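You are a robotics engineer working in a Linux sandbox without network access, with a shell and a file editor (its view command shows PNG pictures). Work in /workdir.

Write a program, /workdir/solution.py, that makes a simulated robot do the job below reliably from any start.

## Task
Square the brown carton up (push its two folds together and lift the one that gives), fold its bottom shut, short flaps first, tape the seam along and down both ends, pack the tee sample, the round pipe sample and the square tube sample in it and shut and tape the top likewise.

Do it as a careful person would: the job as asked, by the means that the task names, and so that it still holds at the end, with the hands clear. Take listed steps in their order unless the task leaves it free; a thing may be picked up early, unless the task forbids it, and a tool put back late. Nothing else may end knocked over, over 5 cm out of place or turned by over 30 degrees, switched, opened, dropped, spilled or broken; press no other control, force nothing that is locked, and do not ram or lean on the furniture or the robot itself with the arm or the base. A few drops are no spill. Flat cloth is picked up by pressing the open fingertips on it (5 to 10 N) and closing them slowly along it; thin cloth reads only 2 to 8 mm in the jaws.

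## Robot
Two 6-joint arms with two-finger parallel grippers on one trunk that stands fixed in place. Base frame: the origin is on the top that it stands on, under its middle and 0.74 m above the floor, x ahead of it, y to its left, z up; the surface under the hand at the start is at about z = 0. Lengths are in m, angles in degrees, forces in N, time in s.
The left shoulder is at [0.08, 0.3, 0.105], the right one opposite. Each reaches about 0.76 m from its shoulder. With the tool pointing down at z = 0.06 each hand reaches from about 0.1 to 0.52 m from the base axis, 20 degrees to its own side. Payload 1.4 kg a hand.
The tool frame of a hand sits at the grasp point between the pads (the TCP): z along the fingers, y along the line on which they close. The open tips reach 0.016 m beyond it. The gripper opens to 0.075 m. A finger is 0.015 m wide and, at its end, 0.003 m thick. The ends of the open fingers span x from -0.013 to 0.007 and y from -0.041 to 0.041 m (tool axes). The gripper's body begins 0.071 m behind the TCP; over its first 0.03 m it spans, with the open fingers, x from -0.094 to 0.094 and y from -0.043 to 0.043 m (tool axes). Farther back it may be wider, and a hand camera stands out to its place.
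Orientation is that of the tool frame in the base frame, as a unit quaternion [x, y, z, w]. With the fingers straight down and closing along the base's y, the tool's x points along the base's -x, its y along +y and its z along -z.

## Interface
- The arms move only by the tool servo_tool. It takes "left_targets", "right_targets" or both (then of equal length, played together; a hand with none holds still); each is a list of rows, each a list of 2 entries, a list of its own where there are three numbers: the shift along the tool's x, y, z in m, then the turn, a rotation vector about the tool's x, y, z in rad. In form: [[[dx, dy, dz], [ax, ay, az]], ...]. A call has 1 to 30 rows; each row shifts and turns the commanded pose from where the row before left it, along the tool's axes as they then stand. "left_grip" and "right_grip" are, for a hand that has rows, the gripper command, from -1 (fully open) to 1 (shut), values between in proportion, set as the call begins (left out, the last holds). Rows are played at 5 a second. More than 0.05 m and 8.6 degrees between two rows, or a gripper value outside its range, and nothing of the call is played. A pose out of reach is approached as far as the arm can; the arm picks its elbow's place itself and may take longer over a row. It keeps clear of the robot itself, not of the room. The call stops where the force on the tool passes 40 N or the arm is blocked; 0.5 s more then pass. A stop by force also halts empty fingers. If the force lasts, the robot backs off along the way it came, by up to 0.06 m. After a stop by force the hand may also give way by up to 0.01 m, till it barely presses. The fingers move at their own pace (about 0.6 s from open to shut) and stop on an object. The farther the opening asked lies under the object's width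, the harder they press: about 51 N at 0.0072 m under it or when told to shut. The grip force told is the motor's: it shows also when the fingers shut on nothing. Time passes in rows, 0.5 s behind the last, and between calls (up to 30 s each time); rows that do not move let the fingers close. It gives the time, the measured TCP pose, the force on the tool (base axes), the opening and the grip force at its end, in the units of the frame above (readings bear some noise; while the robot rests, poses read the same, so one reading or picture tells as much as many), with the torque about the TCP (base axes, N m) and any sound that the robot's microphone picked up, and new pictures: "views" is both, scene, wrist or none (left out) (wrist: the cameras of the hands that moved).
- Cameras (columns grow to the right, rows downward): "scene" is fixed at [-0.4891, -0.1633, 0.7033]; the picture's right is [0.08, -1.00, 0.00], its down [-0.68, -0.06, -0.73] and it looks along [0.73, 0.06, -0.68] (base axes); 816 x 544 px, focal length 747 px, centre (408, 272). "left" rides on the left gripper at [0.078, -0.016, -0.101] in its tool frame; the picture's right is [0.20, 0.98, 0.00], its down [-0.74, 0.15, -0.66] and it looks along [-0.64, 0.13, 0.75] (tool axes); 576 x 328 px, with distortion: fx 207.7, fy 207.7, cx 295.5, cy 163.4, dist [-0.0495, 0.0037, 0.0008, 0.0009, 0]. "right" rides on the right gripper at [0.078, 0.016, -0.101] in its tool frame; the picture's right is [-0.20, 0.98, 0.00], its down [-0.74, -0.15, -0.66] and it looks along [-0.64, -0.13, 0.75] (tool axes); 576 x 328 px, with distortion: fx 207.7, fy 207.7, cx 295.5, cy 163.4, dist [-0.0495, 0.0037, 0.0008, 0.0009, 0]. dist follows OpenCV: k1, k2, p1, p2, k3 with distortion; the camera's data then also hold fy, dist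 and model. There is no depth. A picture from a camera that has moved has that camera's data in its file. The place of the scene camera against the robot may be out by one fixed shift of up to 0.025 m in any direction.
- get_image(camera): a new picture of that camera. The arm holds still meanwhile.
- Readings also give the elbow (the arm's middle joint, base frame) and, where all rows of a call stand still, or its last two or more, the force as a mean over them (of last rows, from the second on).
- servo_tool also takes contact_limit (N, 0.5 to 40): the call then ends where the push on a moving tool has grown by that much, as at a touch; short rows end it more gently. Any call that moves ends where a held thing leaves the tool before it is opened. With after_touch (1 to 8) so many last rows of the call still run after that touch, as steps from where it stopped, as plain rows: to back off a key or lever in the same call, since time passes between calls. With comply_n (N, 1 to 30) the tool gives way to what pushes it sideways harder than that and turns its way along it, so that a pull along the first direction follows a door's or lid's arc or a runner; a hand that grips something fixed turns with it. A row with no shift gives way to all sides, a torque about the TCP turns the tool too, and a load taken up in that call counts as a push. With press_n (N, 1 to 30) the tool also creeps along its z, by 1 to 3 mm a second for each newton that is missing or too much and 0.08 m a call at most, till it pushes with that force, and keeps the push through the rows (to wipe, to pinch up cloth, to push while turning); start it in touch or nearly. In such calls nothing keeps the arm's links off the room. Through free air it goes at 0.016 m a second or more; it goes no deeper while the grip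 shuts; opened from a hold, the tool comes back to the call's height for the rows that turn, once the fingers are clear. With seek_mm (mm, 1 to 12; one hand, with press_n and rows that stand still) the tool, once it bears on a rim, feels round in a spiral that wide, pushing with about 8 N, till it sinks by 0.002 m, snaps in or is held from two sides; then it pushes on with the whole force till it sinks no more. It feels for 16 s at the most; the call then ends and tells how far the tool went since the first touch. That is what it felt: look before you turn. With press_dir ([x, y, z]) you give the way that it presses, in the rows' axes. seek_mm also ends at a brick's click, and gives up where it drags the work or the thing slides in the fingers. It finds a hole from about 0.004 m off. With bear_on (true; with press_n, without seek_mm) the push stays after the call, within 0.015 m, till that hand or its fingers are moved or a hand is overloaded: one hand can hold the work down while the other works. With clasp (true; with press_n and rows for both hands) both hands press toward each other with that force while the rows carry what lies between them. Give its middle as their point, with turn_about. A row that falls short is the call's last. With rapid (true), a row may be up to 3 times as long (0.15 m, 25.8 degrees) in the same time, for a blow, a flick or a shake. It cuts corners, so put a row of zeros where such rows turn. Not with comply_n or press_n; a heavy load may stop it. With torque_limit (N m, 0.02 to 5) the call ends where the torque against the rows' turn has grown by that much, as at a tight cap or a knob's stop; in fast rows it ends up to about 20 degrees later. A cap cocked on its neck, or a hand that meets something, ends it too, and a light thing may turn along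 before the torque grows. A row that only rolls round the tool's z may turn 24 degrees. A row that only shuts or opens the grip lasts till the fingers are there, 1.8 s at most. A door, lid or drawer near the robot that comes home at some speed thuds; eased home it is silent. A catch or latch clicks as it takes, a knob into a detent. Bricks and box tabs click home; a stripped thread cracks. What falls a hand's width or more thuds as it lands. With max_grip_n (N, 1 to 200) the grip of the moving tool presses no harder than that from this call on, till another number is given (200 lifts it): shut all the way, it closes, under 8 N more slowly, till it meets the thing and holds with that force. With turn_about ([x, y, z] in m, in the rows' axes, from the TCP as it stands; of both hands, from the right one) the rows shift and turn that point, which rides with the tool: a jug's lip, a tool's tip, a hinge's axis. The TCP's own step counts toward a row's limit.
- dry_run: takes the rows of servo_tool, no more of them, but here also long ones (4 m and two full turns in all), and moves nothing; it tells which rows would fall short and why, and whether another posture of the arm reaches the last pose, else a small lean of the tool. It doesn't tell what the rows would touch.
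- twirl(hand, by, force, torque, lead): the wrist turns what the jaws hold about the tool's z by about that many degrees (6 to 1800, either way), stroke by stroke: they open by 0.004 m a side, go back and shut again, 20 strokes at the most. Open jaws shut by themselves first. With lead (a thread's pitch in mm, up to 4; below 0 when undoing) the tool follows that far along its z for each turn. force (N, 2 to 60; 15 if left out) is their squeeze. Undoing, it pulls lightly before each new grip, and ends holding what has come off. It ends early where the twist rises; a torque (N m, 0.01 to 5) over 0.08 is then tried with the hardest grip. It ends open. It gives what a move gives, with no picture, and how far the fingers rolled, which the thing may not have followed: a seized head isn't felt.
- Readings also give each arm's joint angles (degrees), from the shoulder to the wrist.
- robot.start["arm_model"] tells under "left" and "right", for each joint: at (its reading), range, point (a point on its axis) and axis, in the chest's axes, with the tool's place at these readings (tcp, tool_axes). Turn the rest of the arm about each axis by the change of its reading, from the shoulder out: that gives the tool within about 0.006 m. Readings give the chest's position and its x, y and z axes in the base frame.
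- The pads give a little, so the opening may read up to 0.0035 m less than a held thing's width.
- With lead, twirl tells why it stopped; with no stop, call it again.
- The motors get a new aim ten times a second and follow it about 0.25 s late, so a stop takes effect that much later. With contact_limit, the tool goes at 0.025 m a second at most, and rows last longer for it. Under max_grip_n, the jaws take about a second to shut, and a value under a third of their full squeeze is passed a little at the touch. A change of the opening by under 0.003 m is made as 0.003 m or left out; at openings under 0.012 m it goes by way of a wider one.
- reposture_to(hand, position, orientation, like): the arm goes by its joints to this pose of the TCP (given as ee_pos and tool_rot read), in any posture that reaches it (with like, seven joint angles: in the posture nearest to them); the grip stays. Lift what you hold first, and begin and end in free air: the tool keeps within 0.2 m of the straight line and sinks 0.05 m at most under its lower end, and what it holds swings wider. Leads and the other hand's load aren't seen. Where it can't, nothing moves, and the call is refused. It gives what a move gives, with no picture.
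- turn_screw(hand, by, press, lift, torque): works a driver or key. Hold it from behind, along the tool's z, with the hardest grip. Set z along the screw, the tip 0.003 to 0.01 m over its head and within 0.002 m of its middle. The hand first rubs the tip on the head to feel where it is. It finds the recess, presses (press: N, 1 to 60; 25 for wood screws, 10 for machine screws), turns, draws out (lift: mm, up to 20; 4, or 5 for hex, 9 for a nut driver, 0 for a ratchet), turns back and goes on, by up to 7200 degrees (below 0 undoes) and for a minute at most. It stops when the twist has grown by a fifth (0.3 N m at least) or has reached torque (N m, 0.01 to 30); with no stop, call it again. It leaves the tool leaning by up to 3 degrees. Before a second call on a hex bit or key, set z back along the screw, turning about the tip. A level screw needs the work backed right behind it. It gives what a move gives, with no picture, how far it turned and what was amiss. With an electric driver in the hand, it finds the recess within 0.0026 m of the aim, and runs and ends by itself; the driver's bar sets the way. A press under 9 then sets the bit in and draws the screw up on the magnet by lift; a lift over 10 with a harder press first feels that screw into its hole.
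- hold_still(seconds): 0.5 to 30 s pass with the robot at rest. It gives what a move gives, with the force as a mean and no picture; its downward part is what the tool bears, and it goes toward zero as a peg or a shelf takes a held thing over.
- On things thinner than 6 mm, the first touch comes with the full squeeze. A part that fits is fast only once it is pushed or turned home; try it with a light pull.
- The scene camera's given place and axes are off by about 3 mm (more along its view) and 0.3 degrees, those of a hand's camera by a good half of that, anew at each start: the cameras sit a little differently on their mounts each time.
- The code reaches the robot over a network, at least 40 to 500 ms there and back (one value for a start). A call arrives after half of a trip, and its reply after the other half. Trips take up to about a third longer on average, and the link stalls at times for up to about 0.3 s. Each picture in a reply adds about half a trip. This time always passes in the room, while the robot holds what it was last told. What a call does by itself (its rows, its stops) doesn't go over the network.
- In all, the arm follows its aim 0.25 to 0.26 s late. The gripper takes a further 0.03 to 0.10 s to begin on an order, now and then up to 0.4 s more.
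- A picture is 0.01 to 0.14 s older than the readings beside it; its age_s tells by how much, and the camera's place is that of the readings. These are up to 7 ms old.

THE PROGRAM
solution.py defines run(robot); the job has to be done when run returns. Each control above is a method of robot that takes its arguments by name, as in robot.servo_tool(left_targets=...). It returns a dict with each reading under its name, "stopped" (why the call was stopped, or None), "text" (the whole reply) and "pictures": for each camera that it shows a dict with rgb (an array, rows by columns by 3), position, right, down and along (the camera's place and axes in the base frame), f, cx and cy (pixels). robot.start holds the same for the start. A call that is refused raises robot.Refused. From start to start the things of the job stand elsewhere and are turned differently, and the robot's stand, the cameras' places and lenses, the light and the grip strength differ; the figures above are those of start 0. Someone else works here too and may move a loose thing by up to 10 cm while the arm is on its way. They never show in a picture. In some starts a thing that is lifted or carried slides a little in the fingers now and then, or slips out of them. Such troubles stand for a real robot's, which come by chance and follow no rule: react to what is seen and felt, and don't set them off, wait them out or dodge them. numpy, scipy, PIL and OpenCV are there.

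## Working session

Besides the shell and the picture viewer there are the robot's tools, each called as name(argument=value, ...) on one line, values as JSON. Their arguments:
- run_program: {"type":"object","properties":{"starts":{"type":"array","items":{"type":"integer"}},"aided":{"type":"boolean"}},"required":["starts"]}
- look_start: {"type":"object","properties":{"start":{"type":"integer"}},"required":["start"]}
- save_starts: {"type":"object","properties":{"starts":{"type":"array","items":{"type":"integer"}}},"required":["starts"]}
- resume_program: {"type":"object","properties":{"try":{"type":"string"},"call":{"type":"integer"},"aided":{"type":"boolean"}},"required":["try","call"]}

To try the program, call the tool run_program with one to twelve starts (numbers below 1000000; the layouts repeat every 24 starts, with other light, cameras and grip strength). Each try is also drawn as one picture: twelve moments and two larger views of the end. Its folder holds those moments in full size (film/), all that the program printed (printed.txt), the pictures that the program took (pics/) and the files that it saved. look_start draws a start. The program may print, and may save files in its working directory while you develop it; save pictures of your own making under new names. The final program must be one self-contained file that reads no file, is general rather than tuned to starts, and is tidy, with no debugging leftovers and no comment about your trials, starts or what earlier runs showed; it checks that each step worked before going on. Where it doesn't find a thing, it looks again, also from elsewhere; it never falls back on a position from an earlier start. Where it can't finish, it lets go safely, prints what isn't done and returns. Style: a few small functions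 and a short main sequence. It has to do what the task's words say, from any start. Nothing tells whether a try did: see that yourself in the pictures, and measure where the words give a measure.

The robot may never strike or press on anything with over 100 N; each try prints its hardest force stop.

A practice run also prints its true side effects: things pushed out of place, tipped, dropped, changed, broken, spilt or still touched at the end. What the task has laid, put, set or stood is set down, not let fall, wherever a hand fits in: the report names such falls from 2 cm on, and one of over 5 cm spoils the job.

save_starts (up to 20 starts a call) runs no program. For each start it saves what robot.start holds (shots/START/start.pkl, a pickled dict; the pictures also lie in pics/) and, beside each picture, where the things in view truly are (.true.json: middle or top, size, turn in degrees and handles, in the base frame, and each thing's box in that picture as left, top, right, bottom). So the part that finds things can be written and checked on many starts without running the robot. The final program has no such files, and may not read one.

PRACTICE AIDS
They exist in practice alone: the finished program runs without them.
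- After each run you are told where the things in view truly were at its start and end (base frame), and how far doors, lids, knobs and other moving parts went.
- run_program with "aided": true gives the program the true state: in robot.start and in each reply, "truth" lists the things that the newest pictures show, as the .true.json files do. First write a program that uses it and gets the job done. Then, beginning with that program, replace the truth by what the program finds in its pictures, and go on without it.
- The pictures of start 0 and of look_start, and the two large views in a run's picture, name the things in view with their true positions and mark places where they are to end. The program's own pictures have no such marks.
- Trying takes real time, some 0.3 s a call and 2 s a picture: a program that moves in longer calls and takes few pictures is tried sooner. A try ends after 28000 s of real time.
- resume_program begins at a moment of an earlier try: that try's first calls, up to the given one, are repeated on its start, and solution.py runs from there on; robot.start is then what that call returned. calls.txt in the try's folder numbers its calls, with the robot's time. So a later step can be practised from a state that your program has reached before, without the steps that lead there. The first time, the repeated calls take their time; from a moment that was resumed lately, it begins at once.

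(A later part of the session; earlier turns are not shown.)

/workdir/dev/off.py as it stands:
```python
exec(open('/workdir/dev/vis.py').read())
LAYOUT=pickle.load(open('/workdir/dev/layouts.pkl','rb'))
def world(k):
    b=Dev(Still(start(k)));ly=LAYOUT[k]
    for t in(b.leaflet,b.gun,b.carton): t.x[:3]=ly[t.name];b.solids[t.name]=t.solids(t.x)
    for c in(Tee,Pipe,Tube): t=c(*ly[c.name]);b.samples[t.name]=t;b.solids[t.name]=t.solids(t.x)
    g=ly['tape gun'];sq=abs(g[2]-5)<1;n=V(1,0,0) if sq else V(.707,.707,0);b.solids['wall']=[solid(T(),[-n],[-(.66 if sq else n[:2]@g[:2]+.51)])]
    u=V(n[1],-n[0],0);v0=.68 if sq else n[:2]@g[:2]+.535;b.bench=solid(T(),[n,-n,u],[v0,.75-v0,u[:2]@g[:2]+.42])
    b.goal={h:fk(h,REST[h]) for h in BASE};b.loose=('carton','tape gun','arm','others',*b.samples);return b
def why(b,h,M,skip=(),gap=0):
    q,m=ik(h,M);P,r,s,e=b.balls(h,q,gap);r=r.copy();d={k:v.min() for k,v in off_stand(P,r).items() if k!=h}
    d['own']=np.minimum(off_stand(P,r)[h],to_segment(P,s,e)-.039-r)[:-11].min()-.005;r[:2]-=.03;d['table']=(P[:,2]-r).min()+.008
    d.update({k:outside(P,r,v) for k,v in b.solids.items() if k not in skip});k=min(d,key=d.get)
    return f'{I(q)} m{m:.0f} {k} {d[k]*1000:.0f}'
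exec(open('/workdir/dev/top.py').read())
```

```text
truly, at the end (base frame, m): brown carton middle [0.186, -0.184, 0.127], turned -48.0 degrees; tee sample middle [0.618, -0.309, 0.018], turned 47.0 degrees; brown carton inside top [0.243, -0.132, 0.171], turned -48.0 degrees; round pipe sample middle [0.297, -0.508, 0.019], turned 53.0 degrees; square tube sample middle [0.687, -0.201, 0.015], turned 175.0 degrees; brown carton left bottom flap middle [0.187, -0.072, 0.146], turned to 136.1 degrees (shut 90.0, open 0.0); brown carton left wall middle [0.171, -0.052, 0.127], turned to 87.4 degrees (shut 90.0, open 0.0); brown carton right bottom flap middle [0.298, -0.19, 0.187], turned to 69.7 degrees (shut 90.0, open 0.0); brown carton right wall middle [0.32, -0.218, 0.127], turned to 87.4 degrees (shut 90.0, open 0.0); brown carton back wall middle [0.305, -0.086, 0.127], turned to 92.6 degrees (shut 90.0, open 0.0); brown carton left top flap middle [0.171, -0.052, 0.042], turned to 0.7 degrees (shut 90.0, open 0.0); brown carton back bottom flap middle [0.305, -0.086, 0.215], turned to -0.0 degrees (shut 90.0, open 0.0); brown carton front bottom flap middle [0.186, -0.184, 0.215], turned to -0.1 degrees (shut 90.0, open 0.0); brown carton back top flap middle [0.304, -0.086, 0.038], turned to 0.9 degrees (shut 90.0, open 0.0); brown carton front top flap middle [0.186, -0.184, 0.038], turned to 0.3 degrees (shut 90.0, open 0.0); leaflet middle [0.396, 0.066, 0.133], turned -41.0 degrees
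truly, parts that move: brown carton back top flap turns from 90 (shut) to 0 (open) degrees: 0 at the start, 0 to 1 on the way, 0.9 at the end; brown carton back wall turns from 90 (shut) to 0 (open) degrees: 178 at the start, 45 to 178 on the way, 92.6 at the end; brown carton back bottom flap turns from 90 (shut) to 0 (open) degrees: 0 at the start, -1.4 to 1.1 on the way, -0 at the end; brown carton front top flap turns from 90 (shut) to 0 (open) degrees: 0 at the start, 0 to 0.9 on the way, 0.3 at the end; brown carton left top flap turns from 90 (shut) to 0 (open) degrees: 0 at the start, 0 to 13.3 on the way, 0.7 at the end; brown carton left wall turns from 90 (shut) to 0 (open) degrees: 2 at the start, 2 to 135 on the way, 87.4 at the end; brown carton front bottom flap turns from 90 (shut) to 0 (open) degrees: 0 at the start, -0.1 to 0.6 on the way, -0.1 at the end; brown carton left bottom flap turns from 90 (shut) to 0 (open) degrees: 0 at the start, 0 to 154.3 on the way, 136.1 at the end

start 9: the program ran to its end; ended at 693 s after 378 calls; force stops 0; side effects: none; picture: runs/087_start9/film.png
truly, at the start (base frame, m): tee sample middle [0.608, -0.193, 0.018], turned 140.0 degrees; brown carton inside top [0.093, -0.175, 0.079], turned -67.0 degrees; round pipe sample middle [0.685, -0.099, 0.019], turned -132.0 degrees; square tube sample middle [0.608, -0.382, 0.015], turned -66.0 degrees; brown carton back top flap middle [0.274, -0.262, 0.011], turned to 0.0 degrees (shut 90.0, open 0.0); red tape gun middle [0.401, -0.48, 0.029], turned 50.0 degrees; brown carton back wall middle [0.192, -0.297, 0.011], turned to 178.0 degrees (shut 90.0, open 0.0); leaflet middle [0.422, 0.034, 0.133], turned -35.0 degrees; brown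 carton front top flap middle [0.216, -0.124, 0.002], turned to 0.0 degrees (shut 90.0, open 0.0); brown carton left top flap middle [0.199, -0.093, 0.008], turned to 0.0 degrees (shut 90.0, open 0.0); brown carton back bottom flap middle [0.11, -0.331, 0.011], turned to 0.0 degrees (shut 90.0, open 0.0); brown carton left wall middle [0.121, -0.126, 0.008], turned to 2.0 degrees (shut 90.0, open 0.0); brown carton front bottom flap middle [0.052, -0.192, 0.002], turned to 0.0 degrees (shut 90.0, open 0.0); brown carton left bottom flap middle [0.042, -0.158, 0.008], turned to 0.0 degrees (shut 90.0, open 0.0); insulating tape middle [0.697, -0.548, 0.01], turned -51.0 degrees
truly, at the end (base frame, m): tee sample middle [0.608, -0.193, 0.018], turned 140.0 degrees; round pipe sample middle [0.33, -0.517, 0.019], turned -123.0 degrees; square tube sample middle [0.608, -0.382, 0.015], turned -66.0 degrees; brown carton left top flap middle [0.15, 0.025, 0.062], turned to 1.3 degrees (shut 90.0, open 0.0); brown carton left wall middle [0.088, -0.033, 0.062], turned to 49.9 degrees (shut 90.0, open 0.0); brown carton back top flap middle [0.262, -0.087, 0.12], turned to 0.4 degrees (shut 90.0, open 0.0); brown carton back wall middle [0.198, -0.148, 0.12], turned to 130.1 degrees (shut 90.0, open 0.0); brown carton left bottom flap middle [0.026, -0.092, 0.062], turned to 0.0 degrees (shut 90.0, open 0.0); brown carton back bottom flap middle [0.134, -0.21, 0.12], turned to 0.0 degrees (shut 90.0, open 0.0); brown carton right bottom flap middle [0.18, -0.253, 0.06], turned to -0.0 degrees (shut 90.0, open 0.0); leaflet middle [0.411, 0.063, 0.133], turned -24.0 degrees; red tape gun middle [0.454, -0.546, 0.029], turned 40.0 degrees; brown carton front bottom flap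 middle [0.067, -0.14, 0.002], turned to 0.1 degrees (shut 90.0, open 0.0)
truly, parts that move: brown carton back top flap turns from 90 (shut) to 0 (open) degrees: 0 at the start, 0 to 0.5 on the way, 0.4 at the end; brown carton back wall turns from 90 (shut) to 0 (open) degrees: 178 at the start, 45 to 178 on the way, 130.1 at the end; brown carton front top flap turns from 90 (shut) to 0 (open) degrees: 0 at the start, 0 to 0.2 on the way, 0.2 at the end; brown carton left top flap turns from 90 (shut) to 0 (open) degrees: 0 at the start, 0 to 11.5 on the way, 1.3 at the end; brown carton back bottom flap turns from 90 (shut) to 0 (open) degrees: 0 at the start, 0 to 0 on the way, 0 at the end; brown carton left wall turns from 90 (shut) to 0 (open) degrees: 2 at the start, 2 to 135 on the way, 49.9 at the end; brown carton front bottom flap turns from 90 (shut) to 0 (open) degrees: 0 at the start, 0 to 0.1 on the way, 0.1 at the end; brown carton left bottom flap turns from 90 (shut) to 0 (open) degrees: 0 at the start, 0 to 0 on the way, 0 at the end

start 10: the program ran to its end; ended at 1200 s after 712 calls; force stops 1, the hardest at 40 N; side effects: lab carton left bottom is still touched; picture: runs/087_start10/film.png
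truly, at the start (base frame, m): brown carton middle [0.205, -0.009, 0.002], turned -107.0 degrees; tee sample middle [0.463, -0.565, 0.018], turned 131.0 degrees; brown carton inside top [0.162, 0.004, 0.079], turned -107.0 degrees; round pipe sample middle [0.307, -0.202, 0.019], turned -15.0 degrees; square tube sample middle [0.308, -0.67, 0.015], turned -78.0 degrees; red tape gun middle [0.144, -0.523, 0.029], turned 5.0 degrees; insulating tape middle [0.305, -0.78, 0.01], turned -96.0 degrees; brown carton left top flap middle [0.296, 0.0, 0.008], turned to 0.0 degrees (shut 90.0, open 0.0); brown carton left wall middle [0.215, 0.025, 0.008], turned to 2.0 degrees (shut 90.0, open 0.0); brown carton right top flap middle [0.233, -0.211, 0.004], turned to -0.0 degrees (shut 90.0, open 0.0); brown carton front top flap middle [0.29, -0.035, 0.002], turned to 0.0 degrees (shut 90.0, open 0.0); brown carton right wall middle [0.151, -0.186, 0.004], turned to 2.0 degrees (shut 90.0, open 0.0); brown carton left bottom flap middle [0.134, 0.049, 0.008], turned to 0.0 degrees (shut 90.0, open 0.0); brown carton back top flap middle [0.246, -0.178, 0.011], turned to 0.0 degrees (shut 90.0, open 0.0); brown carton back wall middle [0.161, -0.153, 0.011], turned to 178.0 degrees (shut 90.0, open 0.0); brown carton front bottom flap middle [0.12, 0.017, 0.002], turned to 0.0 degrees (shut 90.0, open 0.0)
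truly, at the end (base frame, m): brown carton middle [0.178, -0.171, 0.127], turned -50.0 degrees; tee sample middle [0.463, -0.565, 0.018], turned 131.0 degrees; brown carton inside top [0.237, -0.122, 0.171], turned -50.0 degrees; round pipe sample middle [0.503, -0.367, 0.019], turned -2.0 degrees; square tube sample middle [0.308, -0.67, 0.015], turned -78.0 degrees; brown carton left bottom flap middle [0.184, -0.061, 0.148], turned to 132.4 degrees (shut 90.0, open 0.0); brown carton left wall middle [0.167, -0.039, 0.127], turned to 87.4 degrees (shut 90.0, open 0.0); brown carton right bottom flap middle [0.289, -0.181, 0.186], turned to 70.6 degrees (shut 90.0, open 0.0); brown carton right wall middle [0.311, -0.21, 0.127], turned to 87.4 degrees (shut 90.0, open 0.0); brown carton back wall middle [0.3, -0.077, 0.127], turned to 92.6 degrees (shut 90.0, open 0.0); brown carton left top flap middle [0.168, -0.041, 0.042], turned to 4.0 degrees (shut 90.0, open 0.0); brown carton back bottom flap middle [0.3, -0.077, 0.215], turned to -0.1 degrees (shut 90.0, open 0.0); brown carton front bottom flap middle [0.178, -0.171, 0.215], turned to -0.0 degrees (shut 90.0, open 0.0); brown carton back top flap middle [0.299, -0.078, 0.038], turned to 1.0 degrees (shut 90.0, open 0.0); brown carton front top flap middle [0.178, -0.171, 0.038], turned to 0.2 degrees (shut 90.0, open 0.0); brown carton right top flap middle [0.311, -0.21, 0.042], turned to 0.1 degrees (shut 90.0, open 0.0)
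truly, parts that move: brown carton left top flap turns from 90 (shut) to 0 (open) degrees: 0 at the start, 0 to 18.3 on the way, 4 at the end; brown carton left wall turns from 90 (shut) to 0 (open) degrees: 2 at the start, 2 to 135 on the way, 87.4 at the end; brown carton right top flap turns from 90 (shut) to 0 (open) degrees: -0 at the start, -0.1 to 0.2 on the way, 0.1 at the end; brown carton front top flap turns from 90 (shut) to 0 (open) degrees: 0 at the start, 0 to 1.3 on the way, 0.2 at the end; brown carton right wall turns from 90 (shut) to 0 (open) degrees: 2 at the start, 2 to 135 on the way, 87.4 at the end; brown carton left bottom flap turns from 90 (shut) to 0 (open) degrees: 0 at the start, 0 to 156.9 on the way, 132.4 at the end; brown carton back top flap turns from 90 (shut) to 0 (open) degrees: 0 at the start, -1.2 to 1 on the way, 1 at the end; brown carton back wall turns from 90 (shut) to 0 (open) degrees: 178 at the start, 45 to 178 on the way, 92.6 at the end

start 13: the program ran to its end; ended at 1178 s after 596 calls; force stops 0; side effects: lab carton left bottom is still touched; picture: runs/087_start13/film.png
truly, at the start (base frame, m): brown carton middle [0.146, -0.148, 0.002], turned -34.0 degrees; tee sample middle [0.566, -0.312, 0.018], turned -29.0 degrees; brown carton inside top [0.121, -0.185, 0.079], turned -34.0 degrees; round pipe sample middle [0.582, -0.552, 0.019], turned -111.0 degrees; square tube sample middle [0.754, -0.436, 0.015], turned 39.0 degrees; leaflet middle [0.392, 0.036, 0.133], turned -32.0 degrees; red tape gun middle [0.401, -0.48, 0.029], turned 50.0 degrees; brown carton right bottom flap middle [0.253, -0.321, 0.004], turned to -0.0 degrees (shut 90.0, open 0.0); brown carton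 back bottom flap middle [0.221, -0.305, 0.011], turned to 0.0 degrees (shut 90.0, open 0.0); brown carton left top flap middle [0.164, -0.058, 0.008], turned to 0.0 degrees (shut 90.0, open 0.0); brown carton front top flap middle [0.196, -0.074, 0.002], turned to 0.0 degrees (shut 90.0, open 0.0); brown carton back top flap middle [0.32, -0.157, 0.011], turned to 0.0 degrees (shut 90.0, open 0.0); brown carton back wall middle [0.271, -0.231, 0.011], turned to 178.0 degrees (shut 90.0, open 0.0); brown carton left wall middle [0.117, -0.128, 0.008], turned to 2.0 degrees (shut 90.0, open 0.0); brown carton front bottom flap middle [0.097, -0.222, 0.002], turned to 0.0 degrees (shut 90.0, open 0.0)
truly, at the end (base frame, m): brown carton middle [0.187, -0.164, 0.127], turned -52.0 degrees; tee sample middle [0.282, -0.511, 0.018], turned -41.0 degrees; brown carton inside top [0.247, -0.116, 0.171], turned -52.0 degrees; round pipe sample middle [0.582, -0.552, 0.019], turned -111.0 degrees; square tube sample middle [0.692, -0.391, 0.015], turned 27.0 degrees; brown carton left bottom flap middle [0.197, -0.054, 0.147], turned to 132.9 degrees (shut 90.0, open 0.0); brown carton left wall middle [0.181, -0.031, 0.126], turned to 87.4 degrees (shut 90.0, open 0.0); brown carton right bottom flap middle [0.298, -0.178, 0.187], turned to 69.2 degrees (shut 90.0, open 0.0); brown carton back wall middle [0.312, -0.074, 0.127], turned to 92.6 degrees (shut 90.0, open 0.0); brown carton right wall middle [0.318, -0.207, 0.127], turned to 87.4 degrees (shut 90.0, open 0.0); brown carton left top flap middle [0.182, -0.033, 0.042], turned to 4.4 degrees (shut 90.0, open 0.0); brown carton back bottom flap middle [0.312, -0.074, 0.215], turned to 0.1 degrees (shut 90.0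, open 0.0); brown carton front bottom flap middle [0.187, -0.164, 0.215], turned to -0.2 degrees (shut 90.0, open 0.0); brown carton back top flap middle [0.312, -0.074, 0.038], turned to 0.3 degrees (shut 90.0, open 0.0); brown carton front top flap middle [0.187, -0.164, 0.038], turned to 0.1 degrees (shut 90.0, open 0.0); leaflet middle [0.392, 0.036, 0.133], turned -32.0 degrees
truly, parts that move: brown carton right bottom flap turns from 90 (shut) to 0 (open) degrees: -0 at the start, -0 to 116.3 on the way, 69.2 at the end; brown carton back bottom flap turns from 90 (shut) to 0 (open) degrees: 0 at the start, -1.7 to 0.5 on the way, 0.1 at the end; brown carton left top flap turns from 90 (shut) to 0 (open) degrees: 0 at the start, 0 to 18.9 on the way, 4.4 at the end; brown carton front top flap turns from 90 (shut) to 0 (open) degrees: 0 at the start, -0.4 to 0.9 on the way, 0.1 at the end; brown carton back top flap turns from 90 (shut) to 0 (open) degrees: 0 at the start, -1.5 to 0.4 on the way, 0.3 at the end; brown carton back wall turns from 90 (shut) to 0 (open) degrees: 178 at the start, 45 to 178 on the way, 92.6 at the end; brown carton left wall turns from 90 (shut) to 0 (open) degrees: 2 at the start, 2 to 135 on the way, 87.4 at the end; brown carton front bottom flap turns from 90 (shut) to 0 (open) degrees: 0 at the start, -0.2 to 0.5 on the way, -0.2 at the end

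start 16: the program ran to its end; ended at 518 s after 285 calls; force stops 0; side effects: none; picture: runs/087_start16/film.png
truly, at the start (base frame, m): tee sample middle [0.648, -0.331, 0.018], turned -69.0 degrees; brown carton inside top [0.116, -0.204, 0.079], turned -67.0 degrees; round pipe sample middle [0.385, -0.269, 0.019], turned -143.0 degrees; square tube sample middle [0.789, -0.465, 0.015], turned -100.0 degrees; brown carton right bottom flap middle [0.151, -0.39, 0.004], turned to -0.0 degrees (shut 90.0, open 0.0); brown carton back bottom flap middle [0.134, -0.359, 0.011], turned to 0.0 degrees (shut 90.0, open 0.0); brown carton back wall middle [0.215, -0.324, 0.011], turned to 178.0 degrees (shut 90.0, open 0.0); leaflet middle [0.406, -0.022, 0.133], turned -41.0 degrees; brown carton back top flap middle [0.297, -0.29, 0.011], turned to 0.0 degrees (shut 90.0, open 0.0); red tape gun middle [0.471, -0.551, 0.029], turned 50.0 degrees; brown carton front bottom flap middle [0.075, -0.221, 0.002], turned to 0.0 degrees (shut 90.0, open 0.0); brown carton left top flap middle [0.222, -0.121, 0.008], turned to 0.0 degrees (shut 90.0, open 0.0); brown carton left bottom flap middle [0.065, -0.187, 0.008], turned to 0.0 degrees (shut 90.0, open 0.0); brown carton front top flap middle [0.239, -0.152, 0.002], turned to 0.0 degrees (shut 90.0, open 0.0); brown carton left wall middle [0.144, -0.154, 0.008], turned to 2.0 degrees (shut 90.0, open 0.0)
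truly, at the end (base frame, m): tee sample middle [0.648, -0.331, 0.018], turned -69.0 degrees; round pipe sample middle [0.27, -0.5, 0.019], turned -148.0 degrees; square tube sample middle [0.657, -0.415, 0.015], turned -141.0 degrees; brown carton left wall middle [0.207, -0.115, 0.079], turned to 83.9 degrees (shut 90.0, open 0.0); brown carton left top flap middle [0.283, -0.076, 0.078], turned to 1.2 degrees (shut 90.0, open 0.0); brown carton left bottom flap middle [0.132, -0.155, 0.079], turned to 0.0 degrees (shut 90.0, open 0.0); brown carton front bottom flap middle [0.178, -0.249, 0.002], turned to 0.1 degrees (shut 90.0, open 0.0); brown carton back wall middle [0.263, -0.221, 0.155], turned to 96.1 degrees (shut 90.0, open 0.0); brown carton back top flap middle [0.342, -0.179, 0.155], turned to 0.0 degrees (shut 90.0, open 0.0); brown carton back bottom flap middle [0.185, -0.263, 0.155], turned to 0.0 degrees (shut 90.0, open 0.0); leaflet middle [0.431, 0.034, 0.133], turned -41.0 degrees; brown carton right top flap middle [0.387, -0.273, 0.078], turned to 0.0 degrees (shut 90.0, open 0.0); brown carton right bottom flap middle [0.237, -0.353, 0.078], turned to -0.0 degrees (shut 90.0, open 0.0); red tape gun middle [0.445, -0.558, 0.029], turned 52.0 degrees
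truly, parts that move: brown carton right bottom flap turns from 90 (shut) to 0 (open) degrees: -0 at the start, -0 to -0 on the way, -0 at the end; brown carton back bottom flap turns from 90 (shut) to 0 (open) degrees: 0 at the start, 0 to 0 on the way, 0 at the end; brown carton back wall turns from 90 (shut) to 0 (open) degrees: 178 at the start, 45 to 178 on the way, 96.1 at the end; brown carton back top flap turns from 90 (shut) to 0 (open) degrees: 0 at the start, 0 to 0 on the way, 0 at the end; brown carton front bottom flap turns from 90 (shut) to 0 (open) degrees: 0 at the start, 0 to 0.1 on the way, 0.1 at the end; brown carton left top flap turns from 90 (shut) to 0 (open) degrees: 0 at the start, 0 to 13.1 on the way, 1.2 at the end; brown carton left bottom flap turns from 90 (shut) to 0 (open) degrees: 0 at the start, 0 to 0 on the way, 0 at the end; brown carton front top flap turns from 90 (shut) to 0 (open) degrees: 0 at the start, 0 to 0.5 on the way, 0.5 at the end

start 19: the program ran to its end; ended at 1030 s after 611 calls; force stops 0; side effects: lab carton right is still touched; lab carton left is still touched; picture: runs/087_start19/film.png
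truly, at the start (base frame, m): brown carton middle [0.099, -0.16, 0.002], turned -46.0 degrees; tee sample middle [0.66, -0.415, 0.018], turned 50.0 degrees; brown carton inside top [0.067, -0.191, 0.079], turned -46.0 degrees; round pipe sample middle [0.717, -0.244, 0.019], turned 30.0 degrees; square tube sample middle [0.59, -0.347, 0.015], turned -71.0 degrees; red tape gun middle [0.401, -0.48, 0.029], turned 50.0 degrees; leaflet middle [0.356, -0.046, 0.133], turned -47.0 degrees; brown carton right bottom flap middle [0.168, -0.351, 0.004], turned to -0.0 degrees (shut 90.0, open 0.0); brown carton back bottom flap middle [0.14, -0.329, 0.011], turned to 0.0 degrees (shut 90.0, open 0.0); brown carton right wall middle [0.229, -0.292, 0.004], turned to 2.0 degrees (shut 90.0, open 0.0); brown carton left top flap middle [0.135, -0.075, 0.008], turned to 0.0 degrees (shut 90.0, open 0.0); brown carton back wall middle [0.204, -0.267, 0.011], turned to 178.0 degrees (shut 90.0, open 0.0); brown carton front top flap middle [0.163, -0.098, 0.002], turned to 0.0 degrees (shut 90.0, open 0.0); brown carton right top flap middle [0.289, -0.233, 0.004], turned to -0.0 degrees (shut 90.0, open 0.0); brown carton back top flap middle [0.267, -0.205, 0.011], turned to 0.0 degrees (shut 90.0, open 0.0); brown carton front bottom flap middle [0.036, -0.222, 0.002], turned to 0.0 degrees (shut 90.0, open 0.0)
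truly, at the end (base frame, m): brown carton middle [0.16, -0.136, 0.127], turned -45.0 degrees; tee sample middle [0.66, -0.415, 0.018], turned 50.0 degrees; brown carton inside top [0.214, -0.081, 0.171], turned -45.0 degrees; round pipe sample middle [0.717, -0.244, 0.019], turned 30.0 degrees; square tube sample middle [0.59, -0.347, 0.015], turned -71.0 degrees; brown carton right wall middle [0.295, -0.162, 0.127], turned to 88.3 degrees (shut 90.0, open 0.0); brown carton left wall middle [0.136, -0.004, 0.127], turned to 88.3 degrees (shut 90.0, open 0.0); brown carton left top flap middle [0.138, -0.006, 0.042], turned to 4.4 degrees (shut 90.0, open 0.0); brown carton right top flap middle [0.295, -0.162, 0.042], turned to -0.0 degrees (shut 90.0, open 0.0); brown carton right bottom flap middle [0.27, -0.136, 0.187], turned to 68.8 degrees (shut 90.0, open 0.0); brown carton left bottom flap middle [0.162, -0.032, 0.171], turned to 94.0 degrees (shut 90.0, open 0.0); brown carton back wall middle [0.271, -0.03, 0.127], turned to 91.7 degrees (shut 90.0, open 0.0); brown carton front top flap middle [0.16, -0.136, 0.038], turned to 0.1 degrees (shut 90.0, open 0.0); brown carton back top flap middle [0.271, -0.03, 0.038], turned to 1.0 degrees (shut 90.0, open 0.0); brown carton front bottom flap middle [0.16, -0.136, 0.215], turned to -0.6 degrees (shut 90.0, open 0.0); brown carton back bottom flap middle [0.271, -0.029, 0.215], turned to -0.9 degrees (shut 90.0, open 0.0)
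truly, parts that move: brown carton right bottom flap turns from 90 (shut) to 0 (open) degrees: -0 at the start, -0 to 115.7 on the way, 68.8 at the end; brown carton back bottom flap turns from 90 (shut) to 0 (open) degrees: 0 at the start, -1.1 to 0.8 on the way, -0.9 at the end; brown carton right wall turns from 90 (shut) to 0 (open) degrees: 2 at the start, 2 to 135 on the way, 88.3 at the end; brown carton left top flap turns from 90 (shut) to 0 (open) degrees: 0 at the start, -0.2 to 19.2 on the way, 4.4 at the end; brown carton back wall turns from 90 (shut) to 0 (open) degrees: 178 at the start, 45 to 178 on the way, 91.7 at the end; brown carton front top flap turns from 90 (shut) to 0 (open) degrees: 0 at the start, 0 to 1.4 on the way, 0.1 at the end; brown carton right top flap turns from 90 (shut) to 0 (open) degrees: -0 at the start, -0 to 0.1 on the way, -0 at the end; brown carton back top flap turns from 90 (shut) to 0 (open) degrees: 0 at the start, -1.5 to 1.1 on the way, 1 at the end

start 20: the program ran to its end; ended at 405 s after 218 calls; force stops 0; side effects: lab tape gun is still touched; picture: runs/087_start20/film.png
truly, at the start (base frame, m): brown carton middle [0.109, -0.138, 0.002], turned -43.0 degrees; tee sample middle [0.622, -0.245, 0.018], turned 115.0 degrees; brown carton inside top [0.078, -0.171, 0.079], turned -43.0 degrees; round pipe sample middle [0.739, -0.4, 0.019], turned -29.0 degrees; square tube sample middle [0.814, -0.338, 0.015], turned 89.0 degrees; red tape gun middle [0.401, -0.41, 0.029], turned 50.0 degrees; leaflet middle [0.358, 0.043, 0.133], turned -30.0 degrees; brown carton back top flap middle [0.279, -0.174, 0.011], turned to 0.0 degrees (shut 90.0, open 0.0); brown carton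 back wall middle [0.219, -0.24, 0.011], turned to 178.0 degrees (shut 90.0, open 0.0); brown carton right bottom flap middle [0.187, -0.326, 0.004], turned to -0.0 degrees (shut 90.0, open 0.0); brown carton back bottom flap middle [0.158, -0.305, 0.011], turned to 0.0 degrees (shut 90.0, open 0.0); brown carton front top flap middle [0.169, -0.073, 0.002], turned to 0.0 degrees (shut 90.0, open 0.0); insulating tape middle [0.697, -0.477, 0.01], turned -51.0 degrees; brown carton left top flap middle [0.14, -0.052, 0.008], turned to 0.0 degrees (shut 90.0, open 0.0); brown carton left wall middle [0.083, -0.114, 0.008], turned to 2.0 degrees (shut 90.0, open 0.0); brown carton front bottom flap middle [0.048, -0.203, 0.002], turned to 0.0 degrees (shut 90.0, open 0.0)
truly, at the end (base frame, m): brown carton middle [0.109, -0.138, 0.002], turned -43.0 degrees; tee sample middle [0.48, -0.566, 0.018], turned 70.0 degrees; brown carton inside top [0.078, -0.171, 0.079], turned -43.0 degrees; round pipe sample middle [0.379, -0.607, 0.019], turned -47.0 degrees; square tube sample middle [0.653, -0.271, 0.015], turned 48.0 degrees; red tape gun middle [0.796, -0.368, 0.16], turned -84.0 degrees; insulating tape middle [0.697, -0.477, 0.01], turned -51.0 degrees; brown carton left top flap middle [0.14, -0.052, 0.008], turned to 0.0 degrees (shut 90.0, open 0.0); brown carton front top flap middle [0.169, -0.073, 0.002], turned to 0.0 degrees (shut 90.0, open 0.0); leaflet middle [0.382, 0.051, 0.133], turned -27.0 degrees; brown carton left wall middle [0.083, -0.114, 0.008], turned to 2.0 degrees (shut 90.0, open 0.0); brown carton left bottom flap middle [0.025, -0.177, 0.008], turned to 0.0 degrees (shut 90.0, open 0.0); brown carton front bottom flap middle [0.048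, -0.203, 0.002], turned to 0.0 degrees (shut 90.0, open 0.0); brown carton back top flap middle [0.279, -0.174, 0.011], turned to 0.0 degrees (shut 90.0, open 0.0)
truly, parts that move: brown carton back top flap turns from 90 (shut) to 0 (open) degrees: 0 at the start, 0 to 0 on the way, 0 at the end; brown carton back wall turns from 90 (shut) to 0 (open) degrees: 178 at the start, 178 to 178 on the way, 178 at the end; brown carton right bottom flap turns from 90 (shut) to 0 (open) degrees: -0 at the start, -0 to -0 on the way, -0 at the end; brown carton back bottom flap turns from 90 (shut) to 0 (open) degrees: 0 at the start, 0 to 0 on the way, 0 at the end; brown carton front top flap turns from 90 (shut) to 0 (open) degrees: 0 at the start, 0 to 0 on the way, 0 at the end; brown carton left top flap turns from 90 (shut) to 0 (open) degrees: 0 at the start, 0 to 0 on the way, 0 at the end; brown carton left wall turns from 90 (shut) to 0 (open) degrees: 2 at the start, 2 to 2 on the way, 2 at the end; brown carton front bottom flap turns from 90 (shut) to 0 (open) degrees: 0 at the start, 0 to 0 on the way, 0 at the end
```

```bash
cd /workdir; for d in runs/087_*; do echo "## $d"; grep -E "^TROUBLE|^==|ENOUGH|Not done|Error" $d/printed.txt | cut -c1-200 | sed "s/'//g; s/attempt:[0-9]*, //" | awk '/^==/{printf "%s%s ",$2,$3;next}{print}' ; echo; done
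```

```text
## runs/087_start0
s0@32 leaflet@32 s1@80 TROUBLE #352 the carton is not square []
TROUBLE #445 the right hand cannot reach there [square_up:1505, lean_over:1492, nudge:648, move:642, play:2370, play:619, aims:608]
TROUBLE #455 the right hand cannot reach there [square_up:1505, lean_over:1466, approach:1234, bring:1197, travel:782]
TROUBLE #466 the right hand cannot reach there [square_up:1505, lean_over:1466, approach:1234, bring:1197, travel:782]
ENOUGH
end@466 
## runs/087_start1
s0@30 leaflet@30 s1@127 s2@351 s3@405 TROUBLE #532 the left hand has slipped off the carton [shut:1819]
TROUBLE #583 the left hand has slipped off the carton [shut:1819]
TROUBLE #601 stopped in row 20 (left hand): the arm was blocked (forearm on something outside); the commanded pose is now the measured one [shut:1807, slide:1562, clasp:1536, approach:1234, b
TROUBLE #617 stopped in row 17 (left hand): the arm was blocked (upper arm on something outside); the commanded pose is now the measured one [shut:1807, slide:1562, clasp:1536, approach:1234, 
ENOUGH
end@617 
## runs/087_start10
s0@36 leaflet@56 s1@86 TROUBLE #87 no free way for the left hand [square_up:1500, drag:1418, approach:1234, bring:1202, travel:782, set_out:794]
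TROUBLE #255 stopped in row 3 (left hand): the force on the tool passed its limit at 40 N (the readings are from after the stop); the commanded pose is now the measured one [square_up:1502, push_fo
s2@471 s3@523 TROUBLE #659 the left hand has slipped off the carton [shut:1819]
TROUBLE #712 the left hand has slipped off the carton [shut:1819]
ENOUGH
end@712 
## runs/087_start13
s0@32 leaflet@32 s1@116 TROUBLE #230 the right hand cannot reach there [square_up:1505, lean_over:1492, nudge:648, move:642, play:2370, play:619, aims:608]
s2@239 s3@288 TROUBLE #419 the left hand has slipped off the carton [shut:1819]
TROUBLE #545 the left hand has slipped off the carton [shut:1819]
TROUBLE #596 the left hand has slipped off the carton [shut:1819]
ENOUGH
end@596 
## runs/087_start16
s0@32 leaflet@53 s1@143 TROUBLE #253 the right hand cannot reach there [square_up:1505, lean_over:1466, approach:1234, bring:1197, travel:782]
TROUBLE #263 the right hand cannot reach there [square_up:1505, lean_over:1466, approach:1234, bring:1197, travel:782]
TROUBLE #274 the right hand cannot reach there [square_up:1505, lean_over:1466, approach:1234, bring:1197, travel:782]
TROUBLE #285 the right hand cannot reach there [square_up:1505, lean_over:1466, approach:1234, bring:1197, travel:782]
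ENOUGH
end@285 
## runs/087_start19
s0@32 leaflet@56 s1@83 s2@347 s3@396 TROUBLE #528 the left hand has slipped off the carton [shut:1819]
TROUBLE #558 the arms would meet the robot [shut:1807, slide:1562, clasp:1543, play:2370, play:619]
TROUBLE #585 the arms would meet the robot [shut:1807, slide:1562, clasp:1543, play:2370, play:619]
TROUBLE #611 the arms would meet the robot [shut:1807, slide:1562, clasp:1543, play:2370, play:619]
ENOUGH
end@611 
## runs/087_start2
s0@32 leaflet@56 s1@163 s2@277 s3@330 TROUBLE #451 the left hand has slipped off the carton [shut:1819]
TROUBLE #577 the left hand has slipped off the carton [shut:1819]
TROUBLE #649 stopped in row 1 (left hand): the arm was blocked; the commanded pose is now the measured one [shut:1821, fold_against:1752, bend:1719, follow:679, play:2370]
TROUBLE #712 stopped in row 1 (left hand): the arm was blocked; the commanded pose is now the measured one [shut:1821, fold_against:1752, bend:1719, follow:679, play:2370]
ENOUGH
end@712 
## runs/087_start20
s0@32 leaflet@55 TROUBLE #146 stopped in row 7 (right hand): the arm was blocked; the commanded pose is now the measured one [make_room:2176, draw_near:2097, <genexpr>:2097, rake:2066, move:642, play:2370]
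leaflet@157 TROUBLE #159 stopped in row 5 (right hand): the arm was blocked; the commanded pose is now the measured one [make_room:2176, draw_near:2095, pick:1291, approach:1234, bring:1197, travel:782
leaflet@182 TROUBLE #205 stopped in row 2 (right hand): the arm was blocked; the commanded pose is now the measured one [make_room:2176, draw_near:2097, <genexpr>:2097, rake:2067, touch:694, move:642,
leaflet@216 TROUBLE #218 stopped in row 5 (right hand): the arm was blocked; the commanded pose is now the measured one [make_room:2176, draw_near:2095, pick:1291, approach:1234, bring:1197, travel:782
ENOUGH
end@218 
## runs/087_start3
s0@30 leaflet@30 TROUBLE #149 stopped in row 5 (right hand): the held thing left the tool; the commanded pose is now the measured one [make_room:2176, draw_near:2095, pick:1313, move:642, play:2370]
leaflet@160 TROUBLE #205 a hand fell short of its pose [make_room:2176, draw_near:2099, put:1341, release:1333, grip:655, move:642, play:2370]
leaflet@216 s1@216 TROUBLE #426 the right hand cannot reach there [square_up:1505, lean_over:1492, nudge:648, move:642, play:2370, play:619, aims:608]
s2@435 s3@484 TROUBLE #652 the left hand has slipped off the carton [shut:1819]
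ENOUGH
end@652 
## runs/087_start4
s0@32 leaflet@53 s1@110 s2@222 s3@271 TROUBLE #400 the left hand has slipped off the carton [shut:1819]
TROUBLE #538 stopped in row 1 (left hand): the arm was blocked; the commanded pose is now the measured one [shut:1821, fold_against:1752, bend:1719, follow:679, play:2370]
TROUBLE #600 stopped in row 1 (left hand): the arm was blocked; the commanded pose is now the measured one [shut:1821, fold_against:1752, bend:1719, follow:679, play:2370]
TROUBLE #639 stopped in row 3 (left hand): the arm was blocked; the commanded pose is now the measured one [shut:1821, fold_against:1752, bend:1719, follow:679, play:2370]
ENOUGH
end@639 
## runs/087_start6
s0@33 leaflet@33 s1@94 TROUBLE #135 stopped in row 4 (left hand): the force on the tool passed its limit at 40 N (the readings are from after the stop); the commanded pose is now the measured one [square_up:1502, push_fo
s2@350 s3@394 TROUBLE #524 the left hand has slipped off the carton [shut:1819]
TROUBLE #579 the left hand has slipped off the carton [shut:1819]
TROUBLE #633 the left hand has slipped off the carton [shut:1819]
ENOUGH
end@633 
## runs/087_start9
TROUBLE #26 a hand fell short of its pose [survey:1165, glance:1058, peer:820, travel:784, set_out:799, play:2370]
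s0@83 leaflet@104 s1@174 TROUBLE #336 the arms would meet the robot [square_up:1505, lean_over:1466, approach:1234, bring:1202, travel:782, set_out:799, play:2370, play:619]
TROUBLE #357 the arms would meet the robot [square_up:1505, lean_over:1466, approach:1234, bring:1202, travel:782, set_out:799, play:2370, play:619]
TROUBLE #378 the arms would meet the robot [square_up:1505, lean_over:1466, approach:1234, bring:1202, travel:782, set_out:799, play:2370, play:619]
ENOUGH
end@378 
```

```bash
cd /workdir && for s in 4 13; do echo "## $s"; grep -B7 -A4 "slipped off" runs/087_start$s/printed.txt | head -14 | cut -c1-190; done; echo; echo 086; grep -h " down |l" runs/086*/printed.txt | grep "B[0-9]" | cut -c1-150 | head -20
```

```text
## 4
#stop left (-1,-10,0) 0.002
#366 held |r p(244,-133,137) e(-2,-1,-2) a(0,0,0) F(5,0,4) g0 |l p(218,-90,156) e(-1,-1,-1) a(0,0,0) F(1,-2,-4) g60 W88.1 B155/72/0/0 T4/-0/0/1 C(302,-188,127)(-50,0,-90)
#372 find carton 3v 0.69 (303,-190,-49,92,69,0,93,0) g0 err (1,-1)(1,0)
#way right (35,68,7) 0.006
#380 find carton 3v 0.81 (304,-190,-50,92,72,0,93,0)  err (2,-2)(0,0)
#way right (29,65,2) 0.007
#400 down |l p(216,-67,131) e(-21,45,-64) a(16,7,-1) F(-1,-1,1) g0 W88.0 B109/72/0/0 T4/-0/0/1 C(223,-87,127)(-51,0,-90)
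TROUBLE #400 the left hand has slipped off the carton ['shut:1819']
! reach right (20,-3,76,88,15,39) -0.1 4 5
#409 find carton 3v 0.72 (219,-82,-51,90,72,0,93,1)  err (2,-4)(0,-2)
#412 find carton 3v 0.74 (219,-82,-51,90,92,0,93,1) g4 err (2,-4)(0,-2)
#412 find carton 3v 0.73 (219,-82,-51,90,92,-1,93,1) g0 err (2,-4)(0,-2)
## 13
#stop left (-1,-10,0) 0.004
#386 held |r p(246,-138,138) e(0,1,-1) a(0,0,0) F(6,0,4) g0 |l p(218,-98,155) e(0,-1,-2) a(0,0,0) F(0,-2,-1) g60 W87.4 B156/69/-0/0 T4/-0/0/0 C(305,-196,126)(-47,0,-90)
#392 find carton 3v 0.72 (306,-195,-47,93,69,0,94,0) g0 err (1,2)(0,0)
#way right (36,69,8) 0.007
#400 find carton 3v 0.80 (306,-195,-47,93,70,0,94,0)  err (1,1)(0,0)
#way right (35,68,8) 0.006
#419 down |l p(214,-78,132) e(-22,41,-63) a(14,8,-1) F(0,-2,4) g0 W87.4 B133/69/-0/0 T4/0/0/0 C(242,-121,127)(-50,0,-90)
TROUBLE #419 the left hand has slipped off the carton ['shut:1819']
! reach right (14,2,69,90,10,33) -1.5 4 5
#426 find carton 3v 0.69 (222,-98,-49,94,70,0,94,1)  err (0,2)(0,1)
#429 find carton 3v 0.69 (221,-98,-49,94,70,0,94,2) g0 err (-1,1)(0,1)
#429 find carton 3v 0.68 (221,-98,-49,93,70,0,94,2) g0 err (-1,1)(0,1)
--
#stop left (0,-10,0) 0.002

086
#477 down |l p(209,-80,131) e(-24,49,-65) a(15,7,-2) F(-1,1,2) g0 W87.6 B96/71/-0/-0 T1/-0/1/1 C(302,-213,127)(-46,0,-90)
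#582 down |l p(290,-137,190) e(-8,9,-6) a(0,1,0) F(2,-6,14) g0 W87.6 B95/90/-0/90 T1/-0/1/0 C(305,-209,126)(-46,0,-90)
#384 down |l p(348,-129,244) e(5,-10,13) a(-2,-2,-1) F(0,-3,9) g3 W135.0 B0/-0/0/-51 T2/?/?/0 C(414,-205,123)(-51,-7,-39)
#499 down |l p(221,-123,185) e(-6,12,-11) a(4,2,-1) F(-1,-2,17) g0 W87.6 B96/74/-0/0 T1/-0/0/1 C(303,-209,126)(-45,0,-90)
#581 down |l p(287,-145,190) e(-6,4,-6) a(1,2,0) F(0,-2,14) g0 W87.4 B96/95/0/90 T1/-0/1/2 C(308,-205,126)(-43,0,-90)
#446 down |l p(219,-117,182) e(-7,15,-14) a(4,2,0) F(-2,-4,17) g0 W88.2 B93/70/-1/-1 T1/-0/0/1 C(301,-205,126)(-45,0,-90)
#524 down |l p(285,-149,190) e(-6,1,-6) a(1,2,-1) F(0,-4,16) g0 W87.4 B93/95/-0/90 T1/-0/1/? C(303,-205,126)(-44,0,-90)
#377 down |l p(221,-98,184) e(-8,14,-11) a(4,2,0) F(0,0,17) g0 W87.6 B96/72/-0/0 T1/-0/1/1 C(301,-190,126)(-48,0,-90)
#462 down |l p(284,-131,190) e(-8,4,-5) a(1,2,-1) F(0,-1,16) g0 W87.4 B96/96/-0/90 T1/-0/1/1 C(302,-190,126)(-48,0,-90)
#585 down |l p(207,-84,137) e(-21,48,-59) a(16,6,-1) F(-1,0,3) g0 W88.3 B94/70/-1/-1 T1/-0/0/1 C(301,-206,127)(-45,0,-90)
#688 down |l p(292,-140,189) e(-4,7,-7) a(2,1,0) F(1,-4,17) g0 W87.4 B94/90/-0/90 T1/-0/1/1 C(306,-202,126)(-46,0,-90)
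```

```bash
cd /workdir && cat dev/pf.py; python3 dev/pf.py 087 2>&1 | cut -c1-230 | head -60
```

```text
exec(open('/workdir/dev/off.py').read())
for d in sorted(x for p in sys.argv[1].split(',') for x in glob.glob('/workdir/runs/'+p+'*')):
    lg=pickle.load(open(d+'/log.pkl','rb'));log=lg['log'];i=0
    while i<len(log):
        e=log[i]
        if e['push'][L] and abs(e['push'][L][0][0][2]+14)<1e-6 and not e['push'][R]:
            v=[v for v in lg['views'] if v[0]<=e['n']][-1];c=unpack(v[3]['carton']);C=c.pose;j=i
            while j<len(log) and not log[j]['push'][R] and j<i+40: j+=1
            def tipc(e,h):
                BASE.update({k:BUILT[k]+e['fix'][SLOT[k]+6:][:3] for k in BASE});r=e['r'];M=T(r[h+'_ee_pos'],Rotation.from_quat(r[h+'_tool_rot']).as_matrix())
                return xf(inv(C)@fk(h,ik(h,shift(M,BASE[h]-BUILT[h]))[0]+e['fix'][SLOT[h]:][:6]),END)*1000
            if j<len(log) and log[j]['push'][R]:
                seq=[];last=None
                for e in log[j-1:j+30]:
                    if e['r']['time']!=last and len(seq)<12 and (e['push'][R] or not seq): seq.append(e);last=e['r']['time']
                zt=min(tipc(e,R)[2] for e in log[i:j])
                print(d[-8:],seq[0]['n'],f'table {zt:.0f} goal {xf(inv(C)@seq[0]["goal"][R],END)[2]*1000:.0f} R',*['%d,%d'%tuple(np.round(tipc(e,R)[::2])) for e in seq]);print('      L',*['%d,%d'%tuple(np.round(tipc(e,L)[::2])) for e in seq])
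            i=j+25
        i+=1
7_start0 125 table 1 goal 7 R 260,6 258,5 255,6 253,6 250,4 249,4 252,9 252,14 249,23 248,37 248,52 244,72
      L -122,1 -119,2 -119,2 -119,3 -118,3 -118,2 -118,2 -118,2 -118,2 -118,3 -118,3 -119,3
7_start0 176 table 2 goal 6 R 259,5 257,5 256,5 254,5 251,4 250,3 253,8 253,11 250,22 249,36 248,51 246,71
      L -123,0 -121,1 -119,1 -118,2 -117,2 -117,2 -117,2 -117,2 -117,2 -117,2 -117,2 -118,2
7_start0 222 table 3 goal 11 R 265,10 264,10 262,10 260,10 258,9 257,8 260,11 260,15 258,25 256,39 255,55 251,80
      L -113,6 -110,7 -109,7 -108,8 -107,8 -107,8 -106,8 -106,8 -106,8 -106,8 -107,8 -108,8
7_start0 271 table 3 goal 8 R 257,5 255,5 254,5 252,5 250,4 249,3 253,8 253,9 252,18 251,33 250,46 245,71
      L -124,0 -122,1 -121,1 -120,2 -119,2 -118,1 -117,1 -117,1 -117,1 -117,2 -117,2 -118,2
7_start0 345 table 4 goal 13 R 251,13 226,18 225,18
      L -116,4 -113,5 -113,5
7_start0 387 table 4 goal 10 R 260,8 258,8 256,8 255,8 253,7 252,6 256,13 256,15 254,24 252,38 246,56 232,83
      L -121,-3 -119,-1 -118,-1 -116,-1 -115,0 -115,-1 -114,-1 -114,-1 -114,-1 -114,-1 -114,0 -115,-1
7_start1 182 table -1 goal 6 R 261,4 259,4 257,4 254,3 254,3 253,3 255,5 256,6 254,16 253,31 253,45 249,70
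      L -114,-5 -113,-3 -111,-2 -110,0 -109,1 -108,1 -108,1 -108,1 -108,1 -108,1 -109,0 -109,0
7_start1 235 table -1 goal 3 R 260,3 258,3 256,3 253,3 252,2 251,1 254,5 255,7 253,16 252,31 252,45 248,70
      L -115,-5 -113,-3 -112,-2 -110,0 -109,1 -108,1 -108,1 -107,1 -107,1 -108,1 -108,0 -109,0
7_start1 290 table -1 goal 7 R 258,8 255,7 254,7 252,7 250,6 250,6 253,9 254,11 252,21 250,35 245,54 232,81
      L -117,-5 -115,-3 -114,-2 -113,0 -111,1 -110,1 -109,1 -108,1 -108,1 -109,1 -109,0 -110,0
_start10 168 table 1 goal 8 R 261,7 259,7 258,7 256,7 253,7 252,7 253,9 253,16 251,27 250,39 249,52 248,72
      L -117,-4 -115,-3 -114,-2 -113,-1 -112,-1 -112,-1 -112,-1 -112,-1 -112,-1 -112,-1 -112,-1 -113,-1
_start10 217 table 1 goal 5 R 262,5 261,4 259,5 256,4 254,4 253,4 254,6 254,15 253,23 252,36 251,50 250,70
      L -115,-4 -113,-3 -113,-3 -111,-2 -110,-1 -110,-2 -110,-2 -110,-2 -110,-2 -110,-2 -110,-1 -111,-2
_start10 290 table 1 goal 7 R 258,6 256,6 254,6 252,6 250,5 249,5 251,12 251,17 249,25 248,36 246,50 245,70
      L -120,-4 -118,-3 -118,-3 -117,-2 -116,-2 -115,-2 -115,-2 -115,-2 -115,-2 -116,-2 -116,-2 -117,-2
_start10 338 table 0 goal 4 R 260,3 257,3 255,3 253,3 250,2 249,2 250,6 250,14 248,21 247,33 246,47 246,66
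      L -119,-5 -117,-4 -117,-3 -116,-3 -115,-2 -115,-3 -115,-2 -115,-2 -115,-2 -115,-2 -115,-2 -116,-3
_start10 410 table 1 goal 9 R 262,9 260,8 258,9 254,8 251,8 251,7 255,13 256,17 253,28 250,42 243,63 233,83
      L -116,-5 -114,-4 -114,-3 -114,-2 -113,-2 -113,-2 -110,-2 -109,-2 -109,-2 -110,-2 -110,-2 -111,-2
_start13 168 table 4 goal 11 R 265,11 262,11 261,11 259,11 257,10 256,10 258,14 259,16 256,26 255,40 249,59 236,85
      L -114,-2 -112,-1 -111,0 -110,1 -109,1 -108,1 -108,1 -107,1 -107,1 -108,1 -108,1 -109,1
_start16 194 table -3 goal 4 R 261,5 259,5 257,6 255,6 254,5 253,5 255,8 256,9 253,18 251,32 245,53 233,78
      L -115,-3 -113,-2 -113,-1 -111,0 -110,0 -110,0 -110,0 -110,0 -110,0 -110,0 -110,0 -111,0
_start19 139 table 1 goal 8 R 264,6 262,6 261,6 259,6 256,6 255,5 256,8 257,12 255,24 253,36 251,51 250,71
      L -120,-1 -118,0 -117,0 -116,-1 -115,-1 -115,-2 -115,-2 -115,-2 -115,-1 -115,-1 -114,-1 -116,-1
_start19 186 table 1 goal 5 R 265,4 264,4 262,4 255,3 215,9 192,17 42,9 104,9
      L -114,6 -112,6 -110,6 -104,8 -88,11 -77,16 -117,9 -56,10
_start19 242 table 3 goal 11 R 266,10 265,10 263,12 260,11 259,10 258,9 261,12 261,17 258,27 257,42 255,55 253,78
      L -114,5 -112,5 -111,5 -110,5 -109,5 -109,4 -108,4 -108,4 -108,5 -108,5 -108,5 -109,5
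_start19 289 table 3 goal 8 R 259,7 258,7 256,8 253,7 252,7 251,6 253,12 253,16 250,25 247,40 240,60 230,82
      L -123,0 -121,1 -120,1 -119,1 -118,0 -118,0 -118,0 -118,0 -118,0 -118,0 -118,1 -118,1
7_start2 212 table 0 goal 7 R 263,6 262,7 260,7 257,8 256,7 255,6 257,8 258,14 255,23 252,37 245,58 235,82
      L -119,-1 -117,-1 -116,0 -114,0 -114,0 -114,-1 -113,-1 -112,0 -112,0 -112,0 -112,0 -113,0
7_start3 264 table 0 goal 7 R 262,4 260,4 258,5 216,12 208,14 58,9 112,9
      L -114,5 -112,6 -111,6 -95,11 -92,12 -103,9 -50,9
7_start3 322 table 0 goal 4 R 261,3 259,3 258,3 256,4 254,3 253,3 255,7 255,10 253,21 252,33 251,49 247,72
      L -120,-2 -118,-1 -117,-1 -116,-1 -115,-1 -115,-1 -115,-1 -115,-1 -115,-1 -115,-1 -115,0 -116,-1
7_start3 370 table 0 goal 8 R 259,9 257,9 255,9 253,10 251,9 251,8 253,12 253,13 251,24 249,38 242,59 230,82
      L -122,-1 -120,0 -119,0 -117,0 -117,0 -116,-1 -116,-1 -116,-1 -116,0 -116,0 -116,0 -117,0
7_start4 162 table 2 goal 8 R 262,9 260,9 259,8 255,8 253,8 251,7 253,11 254,15 250,27 248,41 242,58 235,79
      L -117,-3 -114,-2 -113,-1 -112,-1 -111,-1 -111,-1 -111,-1 -111,-1 -111,-1 -111,-1 -112,-1 -112,-1
7_start6 160 table 9 goal 4 R 111,9 111,9 107,9
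      L -50,9 -50,9 -54,10
7_start6 193 table -0 goal 6 R 266,5 264,4 263,4 261,4 258,3 258,3 260,6 261,8 259,21 258,33 257,50 254,72
      L -113,4 -111,5 -109,5 -108,6 -107,6 -107,5 -107,5 -107,6 -106,5 -107,6 -107,6 -108,6
7_start6 242 table -0 goal 4 R 259,2 257,2 255,2 253,2 250,1 250,1 252,4 253,8 251,17 249,29 248,47 246,69
      L -123,-1 -121,0 -120,0 -118,0 -118,0 -117,0 -117,0 -117,0 -117,0 -117,0 -117,0 -118,0
7_start6 289 table -0 goal 8 R 261,6 259,7 257,7 254,6 252,5 252,5 254,8 254,13 251,22 249,37 244,56 233,79
      L -122,-1 -119,-1 -118,0 -117,0 -116,-1 -116,-1 -116,-1 -116,-1 -116,0 -116,0 -116,0 -117,0
7_start9 231 table -1 goal 5 R 258,6 256,5 254,5 253,6 250,5 250,5 251,7 252,10 249,22 245,38 239,58 230,80
      L -120,-4 -118,-3 -117,-3 -115,-2 -115,-2 -114,-3 -114,-3 -114,-3 -114,-3 -115,-3 -115,-2 -115,-2
```

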